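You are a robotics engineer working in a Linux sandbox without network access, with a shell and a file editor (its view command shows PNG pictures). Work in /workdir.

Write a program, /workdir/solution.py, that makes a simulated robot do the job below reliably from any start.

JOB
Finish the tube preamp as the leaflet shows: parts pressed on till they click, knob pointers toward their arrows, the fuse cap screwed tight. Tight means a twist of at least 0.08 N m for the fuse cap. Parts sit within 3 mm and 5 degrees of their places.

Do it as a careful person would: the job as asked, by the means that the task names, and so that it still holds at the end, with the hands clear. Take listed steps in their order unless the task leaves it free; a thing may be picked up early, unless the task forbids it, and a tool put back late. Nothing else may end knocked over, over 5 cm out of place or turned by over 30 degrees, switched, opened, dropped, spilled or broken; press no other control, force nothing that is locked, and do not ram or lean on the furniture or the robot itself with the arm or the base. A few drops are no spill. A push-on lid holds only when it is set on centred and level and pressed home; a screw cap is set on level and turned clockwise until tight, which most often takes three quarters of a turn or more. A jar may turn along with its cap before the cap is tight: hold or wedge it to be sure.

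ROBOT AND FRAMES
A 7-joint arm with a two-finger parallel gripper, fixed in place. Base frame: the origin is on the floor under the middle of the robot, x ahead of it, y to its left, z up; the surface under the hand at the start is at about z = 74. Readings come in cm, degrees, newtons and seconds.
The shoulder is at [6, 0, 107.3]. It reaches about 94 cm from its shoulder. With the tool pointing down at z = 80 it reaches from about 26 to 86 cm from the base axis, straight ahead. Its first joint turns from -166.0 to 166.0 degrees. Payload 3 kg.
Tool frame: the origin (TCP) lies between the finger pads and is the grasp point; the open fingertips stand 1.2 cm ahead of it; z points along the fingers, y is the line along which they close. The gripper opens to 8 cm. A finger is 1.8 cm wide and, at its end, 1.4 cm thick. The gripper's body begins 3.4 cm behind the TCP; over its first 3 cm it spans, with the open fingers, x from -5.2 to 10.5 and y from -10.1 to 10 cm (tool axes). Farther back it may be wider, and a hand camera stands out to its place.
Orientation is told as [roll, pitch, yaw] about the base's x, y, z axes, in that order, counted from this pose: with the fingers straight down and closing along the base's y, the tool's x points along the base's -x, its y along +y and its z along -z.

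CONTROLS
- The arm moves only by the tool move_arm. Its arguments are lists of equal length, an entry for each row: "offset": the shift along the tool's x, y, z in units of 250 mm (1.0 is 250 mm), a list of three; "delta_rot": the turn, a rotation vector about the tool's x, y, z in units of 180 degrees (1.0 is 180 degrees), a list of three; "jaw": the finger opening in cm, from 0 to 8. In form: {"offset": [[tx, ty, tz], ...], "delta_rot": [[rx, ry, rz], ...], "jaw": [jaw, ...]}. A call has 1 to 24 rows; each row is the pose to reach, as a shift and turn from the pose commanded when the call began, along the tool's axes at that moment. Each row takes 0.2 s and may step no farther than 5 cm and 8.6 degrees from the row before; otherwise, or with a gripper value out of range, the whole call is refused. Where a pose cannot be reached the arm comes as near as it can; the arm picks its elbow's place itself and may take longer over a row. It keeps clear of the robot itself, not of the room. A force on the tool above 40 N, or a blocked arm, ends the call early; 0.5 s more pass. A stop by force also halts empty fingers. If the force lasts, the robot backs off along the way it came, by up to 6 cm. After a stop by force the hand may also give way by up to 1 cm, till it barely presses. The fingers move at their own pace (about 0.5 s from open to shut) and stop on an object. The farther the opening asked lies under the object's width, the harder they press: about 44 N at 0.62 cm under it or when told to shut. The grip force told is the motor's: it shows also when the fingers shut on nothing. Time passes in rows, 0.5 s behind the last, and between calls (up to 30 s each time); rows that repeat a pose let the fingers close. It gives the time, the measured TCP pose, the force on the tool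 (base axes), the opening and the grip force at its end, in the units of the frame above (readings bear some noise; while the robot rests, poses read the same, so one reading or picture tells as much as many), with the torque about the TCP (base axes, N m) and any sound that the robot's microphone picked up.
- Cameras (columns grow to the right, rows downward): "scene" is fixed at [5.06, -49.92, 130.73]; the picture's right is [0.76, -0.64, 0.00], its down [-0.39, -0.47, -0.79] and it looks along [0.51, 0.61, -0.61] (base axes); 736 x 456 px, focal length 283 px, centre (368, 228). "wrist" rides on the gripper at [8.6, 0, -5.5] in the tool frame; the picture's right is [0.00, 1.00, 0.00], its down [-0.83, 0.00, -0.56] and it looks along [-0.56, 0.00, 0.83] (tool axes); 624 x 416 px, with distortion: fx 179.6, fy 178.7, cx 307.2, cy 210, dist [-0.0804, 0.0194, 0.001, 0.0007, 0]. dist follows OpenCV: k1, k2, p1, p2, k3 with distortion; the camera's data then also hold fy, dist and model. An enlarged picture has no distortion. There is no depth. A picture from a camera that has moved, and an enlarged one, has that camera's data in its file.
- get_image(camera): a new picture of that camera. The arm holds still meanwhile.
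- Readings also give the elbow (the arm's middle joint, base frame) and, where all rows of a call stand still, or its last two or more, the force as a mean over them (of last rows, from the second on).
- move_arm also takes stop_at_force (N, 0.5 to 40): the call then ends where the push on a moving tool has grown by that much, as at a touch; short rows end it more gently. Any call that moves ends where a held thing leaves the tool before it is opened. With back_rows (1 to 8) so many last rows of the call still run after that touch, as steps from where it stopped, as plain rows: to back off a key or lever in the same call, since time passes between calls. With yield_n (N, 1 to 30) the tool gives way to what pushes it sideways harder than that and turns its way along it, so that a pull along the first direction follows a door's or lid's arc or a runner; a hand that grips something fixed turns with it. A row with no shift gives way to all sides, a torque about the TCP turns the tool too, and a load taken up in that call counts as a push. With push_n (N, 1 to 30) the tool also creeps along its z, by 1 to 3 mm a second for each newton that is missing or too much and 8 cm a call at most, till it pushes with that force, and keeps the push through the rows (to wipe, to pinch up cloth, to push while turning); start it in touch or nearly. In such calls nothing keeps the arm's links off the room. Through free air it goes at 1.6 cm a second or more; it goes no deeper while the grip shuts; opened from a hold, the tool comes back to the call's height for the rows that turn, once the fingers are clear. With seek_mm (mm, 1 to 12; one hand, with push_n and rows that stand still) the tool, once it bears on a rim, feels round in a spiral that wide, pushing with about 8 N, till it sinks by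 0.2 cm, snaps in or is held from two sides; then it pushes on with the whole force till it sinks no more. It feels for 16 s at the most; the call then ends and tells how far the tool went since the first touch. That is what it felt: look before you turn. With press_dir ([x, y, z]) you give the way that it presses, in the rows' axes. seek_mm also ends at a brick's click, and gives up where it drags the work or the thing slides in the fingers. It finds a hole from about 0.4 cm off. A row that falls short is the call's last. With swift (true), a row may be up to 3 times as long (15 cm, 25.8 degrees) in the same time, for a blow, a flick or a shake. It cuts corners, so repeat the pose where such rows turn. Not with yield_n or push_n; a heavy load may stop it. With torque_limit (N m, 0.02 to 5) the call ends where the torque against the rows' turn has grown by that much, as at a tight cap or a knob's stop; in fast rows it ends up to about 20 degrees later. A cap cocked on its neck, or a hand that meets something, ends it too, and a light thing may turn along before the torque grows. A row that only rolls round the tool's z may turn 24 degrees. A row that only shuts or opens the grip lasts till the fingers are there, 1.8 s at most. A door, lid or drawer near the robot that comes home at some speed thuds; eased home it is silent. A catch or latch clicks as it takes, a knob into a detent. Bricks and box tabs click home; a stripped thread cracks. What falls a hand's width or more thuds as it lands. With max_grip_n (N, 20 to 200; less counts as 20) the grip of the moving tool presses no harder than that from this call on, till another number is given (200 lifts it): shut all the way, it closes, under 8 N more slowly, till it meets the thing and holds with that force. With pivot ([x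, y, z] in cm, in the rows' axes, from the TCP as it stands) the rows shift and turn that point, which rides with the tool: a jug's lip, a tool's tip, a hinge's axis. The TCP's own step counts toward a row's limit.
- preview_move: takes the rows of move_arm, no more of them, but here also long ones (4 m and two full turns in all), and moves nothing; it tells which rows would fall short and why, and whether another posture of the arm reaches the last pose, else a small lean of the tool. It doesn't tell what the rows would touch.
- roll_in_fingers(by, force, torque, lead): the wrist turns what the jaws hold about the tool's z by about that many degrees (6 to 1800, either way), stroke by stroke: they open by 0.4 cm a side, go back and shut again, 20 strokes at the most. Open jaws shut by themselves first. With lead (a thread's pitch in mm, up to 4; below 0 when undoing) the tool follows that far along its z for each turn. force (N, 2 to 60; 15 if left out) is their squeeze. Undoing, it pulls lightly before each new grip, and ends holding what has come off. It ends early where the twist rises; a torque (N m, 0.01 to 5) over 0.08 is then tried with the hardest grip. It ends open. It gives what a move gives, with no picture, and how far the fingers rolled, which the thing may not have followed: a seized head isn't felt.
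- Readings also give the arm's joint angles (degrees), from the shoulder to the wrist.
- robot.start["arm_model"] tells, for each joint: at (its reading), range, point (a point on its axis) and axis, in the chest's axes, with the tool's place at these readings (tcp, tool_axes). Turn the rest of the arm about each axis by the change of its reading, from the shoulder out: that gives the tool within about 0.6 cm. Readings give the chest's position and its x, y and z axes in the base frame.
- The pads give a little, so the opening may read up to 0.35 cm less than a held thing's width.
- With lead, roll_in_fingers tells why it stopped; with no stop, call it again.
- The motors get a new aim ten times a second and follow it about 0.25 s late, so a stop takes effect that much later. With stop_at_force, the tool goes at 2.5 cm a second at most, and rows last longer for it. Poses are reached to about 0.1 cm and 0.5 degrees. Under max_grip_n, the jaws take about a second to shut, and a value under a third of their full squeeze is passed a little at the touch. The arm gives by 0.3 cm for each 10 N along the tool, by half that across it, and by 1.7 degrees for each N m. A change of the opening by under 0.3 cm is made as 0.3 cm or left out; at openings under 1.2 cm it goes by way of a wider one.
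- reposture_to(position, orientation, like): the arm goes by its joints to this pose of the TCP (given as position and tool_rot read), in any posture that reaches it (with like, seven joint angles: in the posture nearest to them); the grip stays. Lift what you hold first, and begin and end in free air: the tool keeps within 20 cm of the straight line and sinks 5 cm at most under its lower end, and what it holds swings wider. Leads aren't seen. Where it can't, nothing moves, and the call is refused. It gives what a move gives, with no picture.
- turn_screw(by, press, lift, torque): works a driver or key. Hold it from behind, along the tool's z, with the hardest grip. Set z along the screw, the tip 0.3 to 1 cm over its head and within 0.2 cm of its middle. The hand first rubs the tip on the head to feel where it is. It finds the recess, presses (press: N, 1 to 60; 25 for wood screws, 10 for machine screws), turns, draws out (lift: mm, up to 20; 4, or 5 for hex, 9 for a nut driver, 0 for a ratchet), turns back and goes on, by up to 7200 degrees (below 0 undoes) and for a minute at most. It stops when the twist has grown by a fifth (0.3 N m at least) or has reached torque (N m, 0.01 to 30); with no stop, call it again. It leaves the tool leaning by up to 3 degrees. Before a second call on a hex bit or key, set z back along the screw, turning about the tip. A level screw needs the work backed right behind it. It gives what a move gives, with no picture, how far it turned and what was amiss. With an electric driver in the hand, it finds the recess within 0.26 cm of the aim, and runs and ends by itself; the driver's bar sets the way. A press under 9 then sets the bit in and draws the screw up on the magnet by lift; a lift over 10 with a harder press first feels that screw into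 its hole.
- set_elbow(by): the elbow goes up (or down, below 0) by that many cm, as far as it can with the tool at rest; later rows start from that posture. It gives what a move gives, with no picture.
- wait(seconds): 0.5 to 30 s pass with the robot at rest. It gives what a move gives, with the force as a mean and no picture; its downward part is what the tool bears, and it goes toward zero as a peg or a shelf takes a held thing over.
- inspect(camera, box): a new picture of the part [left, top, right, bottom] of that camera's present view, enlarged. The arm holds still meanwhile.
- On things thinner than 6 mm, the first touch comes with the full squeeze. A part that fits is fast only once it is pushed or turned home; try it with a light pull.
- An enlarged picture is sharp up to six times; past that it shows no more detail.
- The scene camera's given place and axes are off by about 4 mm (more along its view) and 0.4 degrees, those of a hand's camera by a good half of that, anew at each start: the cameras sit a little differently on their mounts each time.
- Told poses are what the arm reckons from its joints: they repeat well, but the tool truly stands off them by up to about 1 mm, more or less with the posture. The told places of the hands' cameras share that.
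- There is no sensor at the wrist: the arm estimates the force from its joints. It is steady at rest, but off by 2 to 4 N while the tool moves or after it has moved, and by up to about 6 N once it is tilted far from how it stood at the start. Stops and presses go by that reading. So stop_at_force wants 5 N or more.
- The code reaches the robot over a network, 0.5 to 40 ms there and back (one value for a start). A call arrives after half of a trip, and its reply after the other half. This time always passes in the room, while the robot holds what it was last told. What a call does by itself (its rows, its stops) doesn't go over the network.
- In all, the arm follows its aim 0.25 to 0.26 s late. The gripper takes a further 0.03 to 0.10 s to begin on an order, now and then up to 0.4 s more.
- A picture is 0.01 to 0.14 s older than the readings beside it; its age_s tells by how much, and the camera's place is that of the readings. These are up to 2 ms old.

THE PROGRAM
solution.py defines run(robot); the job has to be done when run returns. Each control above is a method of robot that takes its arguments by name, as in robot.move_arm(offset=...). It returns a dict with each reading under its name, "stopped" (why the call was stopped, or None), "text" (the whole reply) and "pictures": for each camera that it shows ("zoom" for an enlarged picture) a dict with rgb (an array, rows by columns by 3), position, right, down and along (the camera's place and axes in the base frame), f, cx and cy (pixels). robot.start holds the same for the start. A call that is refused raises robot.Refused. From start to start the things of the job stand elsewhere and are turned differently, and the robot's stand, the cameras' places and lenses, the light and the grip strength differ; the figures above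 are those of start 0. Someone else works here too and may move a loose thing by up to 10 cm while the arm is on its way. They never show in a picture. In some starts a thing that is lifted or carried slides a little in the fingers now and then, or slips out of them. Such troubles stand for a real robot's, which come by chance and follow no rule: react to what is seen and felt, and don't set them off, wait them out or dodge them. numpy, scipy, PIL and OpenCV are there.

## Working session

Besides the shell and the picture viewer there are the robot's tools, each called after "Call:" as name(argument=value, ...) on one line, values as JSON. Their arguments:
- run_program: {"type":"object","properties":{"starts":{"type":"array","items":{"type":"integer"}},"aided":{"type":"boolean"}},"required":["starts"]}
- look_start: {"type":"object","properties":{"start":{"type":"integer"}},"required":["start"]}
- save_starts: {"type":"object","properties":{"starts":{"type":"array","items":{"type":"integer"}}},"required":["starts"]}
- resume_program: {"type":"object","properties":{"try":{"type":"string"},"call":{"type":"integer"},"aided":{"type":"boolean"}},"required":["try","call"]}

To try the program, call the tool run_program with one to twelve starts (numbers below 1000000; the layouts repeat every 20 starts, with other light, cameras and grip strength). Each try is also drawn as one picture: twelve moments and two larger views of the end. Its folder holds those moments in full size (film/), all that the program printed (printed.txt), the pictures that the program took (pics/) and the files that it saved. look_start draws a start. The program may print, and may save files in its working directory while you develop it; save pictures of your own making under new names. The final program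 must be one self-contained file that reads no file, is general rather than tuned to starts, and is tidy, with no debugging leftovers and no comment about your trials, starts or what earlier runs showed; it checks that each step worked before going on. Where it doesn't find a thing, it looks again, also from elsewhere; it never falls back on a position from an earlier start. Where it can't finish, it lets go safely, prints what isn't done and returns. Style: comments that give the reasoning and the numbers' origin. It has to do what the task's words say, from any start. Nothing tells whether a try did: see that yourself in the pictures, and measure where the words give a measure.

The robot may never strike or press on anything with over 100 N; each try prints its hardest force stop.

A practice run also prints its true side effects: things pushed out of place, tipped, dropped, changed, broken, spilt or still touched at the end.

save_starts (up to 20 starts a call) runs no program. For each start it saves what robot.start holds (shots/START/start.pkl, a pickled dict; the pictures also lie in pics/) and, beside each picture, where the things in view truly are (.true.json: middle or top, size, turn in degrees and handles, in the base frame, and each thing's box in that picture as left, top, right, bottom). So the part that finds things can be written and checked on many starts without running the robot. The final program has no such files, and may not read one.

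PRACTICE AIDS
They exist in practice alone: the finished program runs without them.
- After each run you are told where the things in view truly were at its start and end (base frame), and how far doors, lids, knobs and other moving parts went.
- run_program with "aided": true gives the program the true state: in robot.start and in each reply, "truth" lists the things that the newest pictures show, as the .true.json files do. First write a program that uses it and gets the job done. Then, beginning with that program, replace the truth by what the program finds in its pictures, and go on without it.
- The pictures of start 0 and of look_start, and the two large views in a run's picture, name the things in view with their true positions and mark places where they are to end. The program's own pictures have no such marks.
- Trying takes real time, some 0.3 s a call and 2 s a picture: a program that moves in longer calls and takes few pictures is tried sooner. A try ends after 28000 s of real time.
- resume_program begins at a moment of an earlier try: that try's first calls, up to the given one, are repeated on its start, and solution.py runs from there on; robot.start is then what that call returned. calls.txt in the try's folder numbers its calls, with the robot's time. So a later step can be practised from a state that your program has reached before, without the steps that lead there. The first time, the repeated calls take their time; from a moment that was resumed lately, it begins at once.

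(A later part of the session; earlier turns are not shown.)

```bash
cd /workdir; wc -l src/*.py; cat dev/build.py
```

```text
  162 src/10_geometry.py
  191 src/20_vision.py
  213 src/30_shapes.py
  262 src/40_finding.py
  206 src/50_arm.py
  352 src/60_planning.py
  239 src/70_looking.py
  295 src/80_job.py
 1920 total
import glob, sys
src='\n\n'.join(open(f).read().rstrip('\n')+'\n' for f in sorted(glob.glob('/workdir/src/*.py')))
for extra in sys.argv[1:]: src+='\n\n'+open(extra).read()
open('/workdir/solution.py','w').write(src)
print(src.count('\n'),'lines')
```

```bash
cd /workdir; cat src/10_geometry.py src/20_vision.py src/30_shapes.py
```

```text
"""Finishes the tube preamp in the leaflet's order.

The wrist camera finds the chassis, the trays and the parts by fitting their outlines to its
pictures. A planner picks grips that clear everything found. Parts that lie on their side are
first stood up on the mat; each is then taken from above, measured in the fingers, set into
its socket and pressed till it clicks.

Lengths are in cm, angles in degrees, forces in N. A pose is a 4 x 4 matrix.
"""
from dataclasses import dataclass, replace

import cv2
import numpy as np
from scipy.spatial.transform import Rotation

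# ---------------------------------------------------------------------------------------------
# Geometry
# ---------------------------------------------------------------------------------------------

X, Y, Z = np.eye(3)
DOWN = np.diag([-1.0, 1.0, -1.0])  # the tool's axes at roll = pitch = yaw = 0


def length(v):
    return np.linalg.norm(v, axis=-1)


def unit(v):
    return v / np.maximum(length(v), 1e-9)[..., None]


def wrap(angle):
    return (angle + 180) % 360 - 180


def spin(axis, angle):
    """Rotation matrices about an axis, for one angle or an array of them."""
    vectors = np.asarray(angle, float)[..., None] * axis
    matrices = Rotation.from_rotvec(vectors.reshape(-1, 3), degrees=True).as_matrix()
    return matrices.reshape(vectors.shape + (3,))


def pose(rotation=np.eye(3), place=(0, 0, 0)):
    """Poses from rotations and places, which are broadcast against each other."""
    shape = np.broadcast_shapes(np.shape(rotation)[:-2], np.shape(place)[:-1])
    out = np.tile(np.eye(4), shape + (1, 1))
    out[..., :3, :3], out[..., :3, 3] = rotation, place
    return out


def shifted(poses, by):
    return pose(poses[..., :3, :3], poses[..., :3, 3] + by)


def carry(poses, points):
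    """Points (n x 3) given in the poses' frames, in the frame that the poses are given in."""
    return points @ np.swapaxes(poses[..., :3, :3], -1, -2) + poses[..., None, :3, 3]


def point_of(poses, point):
    return poses[..., :3, :3] @ np.asarray(point, float) + poses[..., :3, 3]


def turn_between(start, end):
    """The rotation vectors, in the start's axes, that lead from one pose to others."""
    change = np.swapaxes(start[..., :3, :3], -1, -2) @ end[..., :3, :3]
    return Rotation.from_matrix(change).as_rotvec(degrees=True)


def yaw_of(frame):
    return np.degrees(np.arctan2(frame[1, 0], frame[0, 0]))


def swing(start, end):
    """The shortest rotation that takes one unit vector to another."""
    axis = np.cross(start, end)
    if length(axis) < 1e-6:
        axis = np.cross(start, X if abs(start[0]) < 0.9 else Y)
    return spin(unit(axis), np.degrees(np.arccos(np.clip(start @ end, -1, 1))))


def grid(*axes):
    """Every combination of the given values, one to a row."""
    return np.stack(np.meshgrid(*axes, indexing="ij"), -1).reshape(-1, len(axes)).astype(float)


@dataclass
class Solid:
    """A box, or the cylinder along z that fits into it, about the origin of its frame."""
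    frame: np.ndarray
    half: np.ndarray
    is_round: bool = False

    def at(self, frame):
        return Solid(frame @ self.frame, self.half, self.is_round)

    def distance(self, points):
        """The signed distance of points from the surface."""
        local = np.abs((points - self.frame[:3, 3]) @ self.frame[:3, :3])
        x, y, z = np.moveaxis(local, -1, 0)
        if self.is_round:
            over = [np.hypot(x, y) - self.half[0], z - self.half[2]]
        else:
            over = [x - self.half[0], y - self.half[1], z - self.half[2]]
        outside = np.sqrt(sum(np.maximum(d, 0) ** 2 for d in over))
        return outside + np.minimum(np.maximum.reduce(over), 0)

    def skin(self, spacing):
        """Points on the surface, about `spacing` apart."""
        counts = 2 * np.ceil(self.half / spacing).astype(int) + 1
        cube = grid(*[np.linspace(-1, 1, n) for n in counts])
        cube = cube[np.abs(cube).max(1) == 1]
        if self.is_round:
            cube[:, :2] = unit(cube[:, :2]) * np.abs(cube[:, :2]).max(1, keepdims=True)
        return carry(self.frame, cube * self.half)

    def hides(self, points, eye):
        """Whether the lines of sight from the points to the eye pass through this solid.

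        The first 0.1 of each line is left out, so that an edge is not hidden by its own body.
        """
        start = (points - self.frame[:3, 3]) @ self.frame[:3, :3]
        way = (eye - points) @ self.frame[:3, :3] + 1e-9
        cuts = np.array([-self.half - start, self.half - start]) / way
        enter = np.maximum(cuts.min(0).max(1), 0.1 / length(way))
        leave = np.minimum(cuts.max(0).min(1), 1)
        if not self.is_round:
            return enter < leave
        nearest = -(start[:, :2] * way[:, :2]).sum(1) / (way[:, :2] ** 2).sum(1)
        nearest = start + np.clip(nearest, enter, leave)[:, None] * way
        return (enter < leave) & (length(nearest[:, :2]) < self.half[0])


def box(x, y, z):
    """The box between the given bounds."""
    low, high = np.array([x, y, z], float).T
    return Solid(pose(place=(low + high) / 2), (high - low) / 2)


def post(x, y, radius, z):
    """An upright cylinder between the bounds z."""
    half = np.array([radius, radius, (z[1] - z[0]) / 2])
    return Solid(pose(place=(x, y, (z[0] + z[1]) / 2)), half, True)


def clearance(solids, points, enough):
    """The least distance from the solids of each group of points (the last axis but one).

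    Distances are followed only up to `enough`, so that groups can be skipped by their bounds.
    """
    groups = points.reshape((-1,) + points.shape[-2:])
    columns = np.ascontiguousarray(groups.transpose(2, 0, 1))
    low, high = columns.min(2).T, columns.max(2).T
    middles = np.reshape([solid.frame[:3, 3] for solid in solids], (-1, 1, 3))
    extents = np.reshape([np.abs(solid.frame[:3, :3]) @ solid.half for solid in solids], (-1, 1, 3))
    gaps = (np.maximum(low - middles, middles - high) - extents).max(2)
    least = np.full(len(groups), float(enough))
    for index in np.flatnonzero((gaps < enough).any(1)):
        near = gaps[index] < np.maximum(least, 0)
        if near.any():
            least[near] = np.minimum(least[near], solids[index].distance(groups[near]).min(1))
    return least.reshape(points.shape[:-2])
# ---------------------------------------------------------------------------------------------
# Fitting outlines to pictures
# ---------------------------------------------------------------------------------------------

# An outline is an array with a row for each point: place (3), tangent (3), style, weight.
# The style says what a picture shows there: any step in colour, a step that is lighter on the
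# left or on the right of the tangent, or a thin light line.
STEP, LIGHT_LEFT, LIGHT_RIGHT, STROKE = 0, 1, -1, 2

FAINT = 0.025  # a step in tone that counts half: about three times the cameras' grain

# How far the wrist camera may sit off its told place (cm) and axes (degrees), by the manual.
MOUNT_SPREAD = np.array([0.12, 0.12, 0.3, 0.15, 0.15, 0.15])


def ring(x, y, z, radius, style=STEP, count=24):
    out = spin(Z, np.arange(count) * 360 / count)[:, :, 0]
    return np.c_[[x, y, z] + radius * out, np.cross(Z, out), np.full(count, style), np.ones(count)]


def line(start, end, style=STEP, count=12):
    way = np.subtract(end, start, dtype=float)
    points = start + (np.arange(count)[:, None] + 0.5) / count * way
    return np.c_[points, np.tile(unit(way), (count, 1)), np.full(count, style), np.ones(count)]


def rectangle(x, y, z, style=STEP, inset=0.0):
    """A level rectangle, run anticlockwise, without the `inset` next to each corner."""
    corners = np.array([[x[0], y[0], z], [x[1], y[0], z], [x[1], y[1], z], [x[0], y[1], z]])
    return np.vstack([line(a + inset * unit(b - a), b - inset * unit(b - a), style, 16)
                      for a, b in zip(corners, np.roll(corners, -1, 0))])


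def shade_and_hues(tone):
    red, green, blue = np.moveaxis(np.asarray(tone, np.float32), -1, 0)
    lightness = (red + green + blue) / 3 + 1e-3
    return np.stack([np.log(lightness + 0.05), (red - blue) / lightness,
                     (green - (red + blue) / 2) / lightness], -1)


class View:
    """A picture without distortion, and where it was taken from.

    `mount` corrects the camera's told place and axes; all wrist views share one such array.
    `hand` holds the solids of the robot's own hand, which hide what lies behind them.
    `light` is the factor by which the light and the camera tint each channel's tone.
    """

    def __init__(self, picture, mount, hand=(), light=1.0):
        # The square root evens out the grain between dark and light places.
        tone = np.sqrt(picture["rgb"].astype(np.float32) / 255)
        self.tone = cv2.GaussianBlur(tone, (0, 0), 0.9)
        self.told_eye = np.array(picture["position"], float)
        self.told_axes = Rotation.from_matrix(
            [picture["right"], picture["down"], picture["along"]]).as_matrix()
        self.focal = picture["f"]
        self.centre = np.array([picture["cx"], picture["cy"]]) - 0.5  # told from pixel corners
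        self.mount, self.hand, self.light = mount, list(hand), light
        self.tints = {}

    @property
    def eye(self):
        return self.told_eye + self.mount[:3] @ self.told_axes

    @property
    def axes(self):
        return Rotation.from_rotvec(self.mount[3:], degrees=True).as_matrix() @ self.told_axes

    def project(self, points):
        seen = (points - self.eye) @ self.axes.T
        return self.centre + self.focal * seen[..., :2] / np.maximum(seen[..., 2:], 0.1)

    def contains(self, pixels):
        height, width = self.tone.shape[:2]
        return ((pixels > 2) & (pixels < (width - 3, height - 3))).all(-1)

    def shows(self, points, solids=()):
        """Whether the points are in the picture, and hidden neither by solids nor the hand."""
        shown, eye = self.contains(self.project(points)), self.eye
        for solid in [*solids, *self.hand]:
            shown &= ~solid.hides(points, eye)
        return shown

    def sample(self, pixels, image=None):
        """The tone, or another image of the same size, at any array of pixel places."""
        image = self.tone if image is None else image
        count = pixels.size // 2
        rows = np.zeros((count // 1024 + 1, 1024, 2), np.float32)  # remap wants a modest 2-D map
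        rows.reshape(-1, 2)[:count] = pixels.reshape(-1, 2)
        values = cv2.remap(image, rows, None, cv2.INTER_LINEAR, borderMode=cv2.BORDER_REPLICATE)
        return values.reshape(-1, image.shape[2])[:count].reshape(*pixels.shape[:-1], image.shape[2])

    def tint(self, tone):
        """An image of how nearly (0 to 1) each pixel has a tone.

        Shade changes the lightness by a fifth or so, and the hues for each unit of it hardly at
        all: by what the grain leaves, and by a part of their own strength.
        """
        if tone not in self.tints:
            known = shade_and_hues(tone)
            strength = max(length(known[1:]) - 0.1, 0)
            leeway = np.array([0.2, 0.05, 0.014]) + strength * np.array([0.25, 0.35, 0.15])
            seen = shade_and_hues(cv2.GaussianBlur(self.tone, (0, 0), 1.3) / self.light)
            miss = (((seen - known) / leeway) ** 2).sum(-1, keepdims=True)
            self.tints[tone] = np.float32(np.exp(-miss))
        return self.tints[tone]

    def edges_near(self, outline, reach):
        """Looks across the outline for the nearest clear edge, within about `reach` cm.

        Returns the normals in the picture, how far along them the edges lie, how well each
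        counts (0 to 1), and the reach in pixels.
        """
        points, style = outline[:, :3], outline[:, 6:7]
        pixels = self.project(points)
        tangent = unit(self.project(points + 0.01 * outline[:, 3:6]) - pixels)
        normal = tangent[:, ::-1] * (1, -1)
        width = max(reach * self.focal / np.median(length(points - self.eye)), 0.9)
        steps = np.arange(-int(2.5 * width) - 3, int(2.5 * width) + 4.0)
        across = pixels[:, None] + steps[:, None] * normal[:, None]
        strip = sum(self.sample(across + k * tangent[:, None]) for k in (-1.5, 0, 1.5)) / 3
        rise = strip[:, 3:-1] - strip[:, 1:-3]
        ridge = (2 * strip[:, 2:-2] - strip[:, 4:] - strip[:, :-4]).mean(2)
        signed = np.maximum(np.where(style == STROKE, ridge, style * rise.mean(2)), 0)
        strength = np.where(style == STEP, np.sqrt((rise ** 2).mean(2)), signed)
        before, here, after = strength[:, :-2], strength[:, 1:-1], strength[:, 2:]
        bend = np.minimum(before - 2 * here + after, -1e-9)
        offset = steps[3:-3] + np.clip((before - after) / (2 * bend), -0.5, 0.5)
        worth = ((here >= before) & (here > after)) * here ** 2 / (here ** 2 + FAINT ** 2)
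        worth = worth * np.exp(-(offset / width) ** 2 / 2)
        best = np.arange(len(worth)), worth.argmax(1)
        return normal, offset[best], worth[best], width


def visible_outline(shape, frame, view, solids):
    """The outline of a shape at a pose, as far as the view can show it."""
    rows = shape.outline(point_of(np.linalg.inv(frame), view.eye))
    rows = np.c_[carry(frame, rows[:, :3]), rows[:, 3:6] @ frame[:3, :3].T, rows[:, 6:]]
    return rows[view.shows(rows[:, :3], solids)]


def fit(shape, frame, views, spread, reaches, solids=(), about=None, calibrate=False):
    """Moves a shape till its outline lies on the views' edges (Gauss-Newton with a prior).

    `spread` is how far it may be off in shift and turn, along and about the axes of the pose
    `about` (the base's axes at the shape's middle, if left out). There is a round for each of
    the shrinking `reaches`. With `calibrate`, the camera's mount is corrected as well.
    Returns the pose, and the share of the outline that met an edge in the last round.
    """
    about = pose(place=point_of(frame, shape.middle)) if about is None else about
    pivot, axes = about[:3, 3], about[:3, :3]
    stiffness = np.r_[spread, MOUNT_SPREAD * calibrate + 1e-6] ** -2.0
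    moved, first_mount = np.zeros(6), views[0].mount.copy()
    for reach in reaches:
        matrix = np.diag(stiffness)
        pull = -stiffness * np.r_[moved, views[0].mount - first_mount]
        met = total = 0.0
        for view in views:
            rows = visible_outline(shape, frame, view, solids)
            if len(rows) == 0:
                continue
            normal, offset, worth, width = view.edges_near(rows, reach)
            seen = (rows[:, :3] - view.eye) @ view.axes.T
            # The pixels that each point moves along its normal for a cm, in the camera's axes.
            slope = np.c_[normal, -(normal * seen[:, :2]).sum(1) / seen[:, 2]]
            slope *= view.focal / seen[:, 2:]
            shift = slope @ view.axes
            turn = np.radians(np.cross(rows[:, :3] - pivot, shift))
            jacobian = np.c_[shift @ axes, turn @ axes, -slope, np.radians(np.cross(seen, slope))]
            weighted = jacobian.T * worth * rows[:, 7] / width ** 2
            matrix += weighted @ jacobian
            pull += weighted @ offset
            met, total = met + worth @ rows[:, 7], total + rows[:, 7].sum()
        step = np.linalg.solve(matrix, pull)
        moved += step[:6]
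        rotation = Rotation.from_rotvec(axes @ step[3:6], degrees=True).as_matrix()
        frame = pose(rotation, pivot + axes @ step[:3] - rotation @ pivot) @ frame
        pivot = pivot + axes @ step[:3]
        if calibrate:
            views[0].mount += step[6:]
    # A shape of which next to nothing shows has not been found.
    return frame, met / max(total, 25)


def plan_view(views, points):
    """The mean tone that the views show at points, and whether any of them shows each."""
    total, count = 0.0, 0.0
    for view in views:
        shown = view.shows(points)[:, None]
        total, count = total + shown * view.sample(view.project(points)), count + shown
    return total / np.maximum(count, 1), count[:, 0] > 0
# ---------------------------------------------------------------------------------------------
# What the things look like. Sizes and tones were measured in the cameras' pictures, and the
# heights of the flat tops by touch.
# ---------------------------------------------------------------------------------------------

TABLE = 74.0  # the height of the bench top; the fixtures' frames lie in it
DECK = 4.8  # the top of the chassis
TRAY_FLOOR, TRAY_RIM, RACK = 0.5, 1.1, 1.9

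WOOD, BEECH, TEAL = (0.72, 0.65, 0.54), (0.69, 0.58, 0.47), (0.43, 0.53, 0.51)
BLACK, DARK, GREY = (0.27, 0.27, 0.27), (0.36, 0.36, 0.36), (0.55, 0.55, 0.55)
PALE, WHITE = (0.67, 0.67, 0.68), (0.79, 0.76, 0.72)
ORANGE, RED, BLUE = (0.74, 0.51, 0.32), (0.74, 0.42, 0.38), (0.45, 0.54, 0.68)
GLASS, BROWN, CHARCOAL = (0.546, 0.528, 0.488), (0.35, 0.31, 0.29), (0.42, 0.41, 0.39)


@dataclass(eq=False)
class Fixture:
    """A thing that stands flat on the bench, or the bench itself.

    `patches` (x bounds, y bounds, tone) paint it as seen from above, at the height `level`.
    """
    name: str
    level: float
    patches: list
    edges: list
    solids: list
    middle = np.zeros(3)

    def outline(self, eye):
        return np.vstack(self.edges)


def square(x, y, half, tone):
    return (x - half, x + half), (y - half, y + half), tone


def tray(name, tone, racks, stains=()):
    """A tray of 25 x 15 with a rim 0.6 thick, and wooden racks in it."""
    rims = [box((-12.5, 12.5), y, (0, TRAY_RIM)) for y in ((-7.5, -6.9), (6.9, 7.5))]
    rims += [box(x, (-7.5, 7.5), (0, TRAY_RIM)) for x in ((-12.5, -11.9), (11.9, 12.5))]
    return Fixture(
        name, RACK - 0.4,
        [((-12.5, 12.5), (-7.5, 7.5), tone), *[(x, y, BEECH) for x, y in racks], *stains],
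        [rectangle((-12.5, 12.5), (-7.5, 7.5), TRAY_RIM - 0.2, inset=1),
         *[rectangle(x, y, RACK, inset=0.2) for x, y in racks]],
        [box((-12.5, 12.5), (-7.5, 7.5), (0, TRAY_FLOOR)), *rims,
         *[box(x, y, (0, RACK)) for x, y in racks]])


TUBE_TRAY = tray("tube tray", DARK, [((-10.2, 9.2), (1.3, 5.7))])
FITTINGS_TRAY = tray("fittings tray", PALE, [((5.1, 9.9), (-6, 5.9)), ((-10, -7), (-4.9, -1.9))],
                     [square(-7, 3.2, 1.2, BLUE), square(0, 3.2, 1.2, RED),
                      square(7.5, 3.2, 1.5, ORANGE), square(-1, -3.4, 1.1, DARK),
                      square(7.5, -3.4, 1.4, DARK)])

# The bench's x runs toward the wall. The mat is a mere print; the bin, the two trays of patch
# leads and the cloth belong to the bench's furniture and are only kept clear of.
MAT = (-36, 2), (-15, 31)
BIN = (-9.7, 20.7), (44.3, 67.7)
LEAD_TRAYS = [((15.5, 38.5), (24.5, 41.5)), ((15.5, 38.5), (-48.5, -23.5))]
BENCH = Fixture(
    "bench", 0.0,
    [((-40, 40), (-68, 68), WOOD), (*MAT, DARK), (*BIN, TEAL), ((19, 40), (-21, 21), WHITE),
     *[(x, y, GREY) for x, y in LEAD_TRAYS], ((-12, 12), (18, 32), DARK),
     ((-12, 12), (-32, -18), PALE), ((-13, 7), (-10, 10), TEAL), ((-5, 12), (-65, -50), ORANGE)],
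    [rectangle(*MAT, 0, LIGHT_RIGHT), line((-40.5, -68, 0), (-40.5, 68, 0), count=24),
     *[rectangle(x, y, 0.5, inset=1) for x, y in LEAD_TRAYS]],
    [box((-40.5, 40.5), (-68, 68), (-4, 0)), box((40.5, 50), (-150, 150), (-4, 150)),
     box(*BIN, (0, 9.5)), box((-8, 15), (-68, -47), (0, 7)),
     *[box(x, y, (0, 0.9)) for x, y in LEAD_TRAYS],
     *[box((17, 38), (y[0] + 1.8, y[1] - 1.8), (0, 1.6)) for _, y in LEAD_TRAYS]])

# The leaflet is 42 wide and leans back by 27 degrees from its foot, which is its frame's y axis.
LEAFLET = Fixture(
    "leaflet", 0.2,
    [((-2.5, 1.5), (-23, 23), WOOD), ((0, 1.5), (-21, 21), WHITE)],
    [line((0, -21, 0.2), (0, 21, 0.2), count=30)],
    [box((-0.1, 12), (-21.2, 21.2), (-6, 30)).at(pose(spin(Y, 27)))])

# Sockets in the chassis frame, whose y runs toward the back, where the dials' arrows are.
V1, V2, V3, V4, INPUT = (-10, 0), (-4, 0), (2, 0), (0, 5.3), (-7, 5.3)
HOLDER, GAIN, LEVEL = (9.5, -4), (-8.5, -5), (-0.5, -5)


def dial(x, y):
    """The 13 ticks that are printed round a knob's shaft."""
    middle = np.array([x, y, DECK])
    return [line(middle + 1.68 * out, middle + 1.88 * out, STROKE, 2)
            for out in spin(Z, np.linspace(-135, 135, 13)) @ Y]


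CHASSIS = Fixture(
    "chassis", DECK,
    [((-15.5, 15.5), (-10.3, 10.3), GREY), ((-13.4, 13.4), (-8.2, 8.2), TEAL),
     square(9.5, 4.3, 2.9, BLACK), square(*HOLDER, 0.9, BLACK),
     *[square(*at, 1.5, BROWN) for at in (INPUT, V4)],
     *[square(*at, 1.3, WHITE) for at in (V1, V2, V3)]],
    [rectangle((-13.36, 13.36), (-8.17, 8.17), DECK, inset=0.5) * ([1] * 7 + [0.3]),
     *[ring(*at, DECK + 1.06, radius, style) for at in (V1, V2, V3)
       for radius, style in ((1.14, LIGHT_LEFT), (0.64, LIGHT_RIGHT))],
     *[ring(*at, DECK + 1.35, radius, style) for at in (INPUT, V4)
       for radius, style in ((1.565, STEP), (0.99, LIGHT_RIGHT))],
     ring(*HOLDER, DECK + 1.8, 0.67, LIGHT_LEFT), ring(*HOLDER, DECK + 1.8, 0.32, LIGHT_RIGHT, 16),
     *dial(*GAIN), *dial(*LEVEL)],
    [box((-13.5, 13.5), (-8.25, 8.25), (0, DECK)), box((6.2, 13), (1, 7.6), (0, DECK + 5)),
     *[post(*at, 1.2, (0, DECK + 1.06)) for at in (V1, V2, V3)],
     *[post(*at, 1.6, (0, DECK + 1.35)) for at in (INPUT, V4)],
     post(*HOLDER, 0.7, (0, DECK + 1.8)), *[post(*at, 0.5, (0, DECK + 1.4)) for at in (GAIN, LEVEL)]])


@dataclass(eq=False)
class Kind:
    """A kind of part: a body of revolution about its z axis, with its foot at the origin."""
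    name: str
    profile: list  # (height, radius) from the foot to the top, without the pins
    rings: list  # (height, radius, style) of the circles that show on its surface
    paint: tuple  # its own tone and the heights between which it has it; None for a shiny part
    holds: tuple  # the heights at which the fingers may take it, the best first
    rim: float  # the height of its foot over the deck where it meets its socket
    home: float  # the same, once it is home
    pins: tuple = (0, 0)  # their length and the radius of their circle
    taper: float = 0.0  # the angle by which its top dips when it lies on its side
    pointer: bool = False  # whether a white stripe runs along +y on its top

    def __post_init__(self):
        self.heights, self.radii = np.array(self.profile, float).T
        self.height, self.radius = self.heights[-1], self.radii.max()
        self.middle = Z * self.height / 2
        self.solids = [post(0, 0, max(r0, r1), (h0, h1))
                       for (h0, r0), (h1, r1) in zip(self.profile, self.profile[1:]) if h1 > h0]
        if self.pins[0]:
            self.solids.append(post(0, 0, self.pins[1], (0, self.pins[0])))
        self.skin = np.vstack([solid.skin(1.2) for solid in self.solids])
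        self.width = 2 * float(self.radius_at(min(self.holds) - 0.2))
        # The fingertips stand 1.2 ahead of the grasp point, and have to pass a lying part's axis
        # by a little: this is how far the grasp point may stay short of it.
        self.short = max(0.9, 1.3 - self.radius)

    def radius_at(self, height):
        rising = self.heights + 1e-4 * np.arange(len(self.heights))
        return np.interp(height, rising, self.radii, 0, 0)

    def outline(self, eye):
        """The silhouette and the rings that an eye sees; both are in the part's frame."""
        corners = np.c_[self.heights, self.radii]
        runs = np.diff(corners, axis=0)
        normals = unit(np.c_[-runs[:, 1], runs[:, 0]])  # along the axis, and outward
        bearing, away = np.degrees(np.arctan2(eye[1], eye[0])), max(length(eye[:2]), 1e-6)
        rows = [ring(0, 0, *mark) for mark in self.rings]
        # A corner of the profile is on the silhouette where just one of its faces shows.
        for (height, radius), faces in zip(corners[1:-1], zip(normals, normals[1:])):
            circle = ring(0, 0, height, radius)
            sight = eye - circle[:, :3]
            outward = (sight[:, :2] * circle[:, :2]).sum(1) / radius
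            below, above = (n[0] * sight[:, 2] + n[1] * outward > 0 for n in faces)
            rows.append(circle[below != above] * ([1] * 7 + [min(radius, 1)]))
        # A face is on it along the two lines where the sight grazes it.
        for corner, run, normal in zip(corners, runs, normals):
            count = int(run[0] / 0.22)
            if count == 0:
                continue
            height, radius = (corner + run * (np.arange(count)[:, None] + 0.5) / count).T
            cosine = (radius + normal[0] * (height - eye[2]) / normal[1]) / away
            for side in (1, -1):
                out = spin(Z, bearing + side * np.degrees(np.arccos(np.clip(cosine, -1, 1)))) @ X
                rows.append(np.c_[radius[:, None] * out + height[:, None] * Z,
                                  unit(run[1] * out + run[0] * Z), np.full(count, STEP),
                                  np.ones(count)][np.abs(cosine) < 0.95])
        rows = np.vstack(rows)
        # Points are dropped where their line of sight runs through the body.
        steps = np.array([0.15, 0.3, 0.6, 1, 1.5, 2.2, 3, 4, 5.5])[:, None]
        sight = rows[:, None, :3] + steps * unit(eye - rows[:, :3])[:, None]
        return rows[(length(sight[..., :2]) > self.radius_at(sight[..., 2]) - 0.04).all(1)]


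def dome(height, radius, top):
    angles = np.radians([0, 25, 50, 75, 90])
    return list(zip(height + (top - height) * np.sin(angles), radius * np.cos(angles)))


def knob(name, tone):
    return Kind(name, [(0, 0), (0, 1.45), (0.3, 1.45), (0.3, 1.1), (2, 1.03), (2, 0)],
                [(0.3, 1.45, STEP), (2, 1.03, STEP)], (tone, 0.6, 1.8),
                holds=(1.9, 2.4, 1.4), rim=1.4, home=0.2, taper=14, pointer=True)


TRANSFORMER = Kind(
    "transformer",
    [(1.1, 0), (1.1, 1.6), (1.9, 1.6), (1.9, 1.71), (6, 1.71), (6.25, 1.58), (6.4, 1.25), (6.4, 0)],
    [(1.9, 1.71, STEP)], (ORANGE, 2.6, 5.8),
    holds=(5.3, 4.2), rim=1.35, home=0.26, pins=(1.1, 0.9))
LARGE_TUBE = Kind(
    "large tube", [(1.1, 0), (1.1, 1.59), (3.05, 1.59), (3.05, 1.49), *dome(7.05, 1.49, 8.45)],
    [(3.05, 1.5, STEP), (7.05, 1.49, STEP)], (GLASS, 3.8, 6.4),
    holds=(6.3, 5), rim=1.35, home=0.26, pins=(1.1, 0.9))
SMALL_TUBE = Kind(
    "small tube", [(0.7, 0), (0.7, 1.05), *dome(4.35, 1.05, 5.3)],
    [(4.35, 1.05, STEP), (1.52, 1.02, STROKE), (4, 1.02, STROKE)], (GLASS, 1.2, 4),
    holds=(3.7, 4.1, 3.1, 2.4), rim=1.06, home=0.36, pins=(0.7, 0.57))
SHIELD = Kind(
    "shield", [(0, 0), (0, 1.32), (5.55, 1.32), (5.55, 0)],
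    [(5.55, 1.32, LIGHT_LEFT), (5.8, 0.915, LIGHT_RIGHT), (1.4, 1.34, STROKE), (4.7, 1.34, STROKE)],
    None, holds=(4.7, 3.8, 2.8), rim=1.06, home=0.13)
FUSE = Kind(
    "fuse", [(0, 0), (0, 0.3), (3.2, 0.3), (3.2, 0)],
    [(3.2, 0.3, STEP), (2.58, 0.3, STEP), (0.62, 0.3, STEP)], None,
    holds=(3.3, 2.6), rim=1.8, home=0.0)
FUSE_CAP = Kind(
    "fuse cap", [(0, 0), (0, 1.11), (3.15, 1.11), (3.15, 0)], [], (CHARCOAL, 0.5, 2.8),
    holds=(2.6, 1.9), rim=1.8, home=0.9)
GAIN_KNOB, LEVEL_KNOB = knob("gain knob", RED), knob("level knob", BLUE)
POINTER = Fixture("pointer", 2, [], [line((x, 0.12, 2), (x, 0.92, 2), count=30) for x in (-0.12, 0.12)], [])
```

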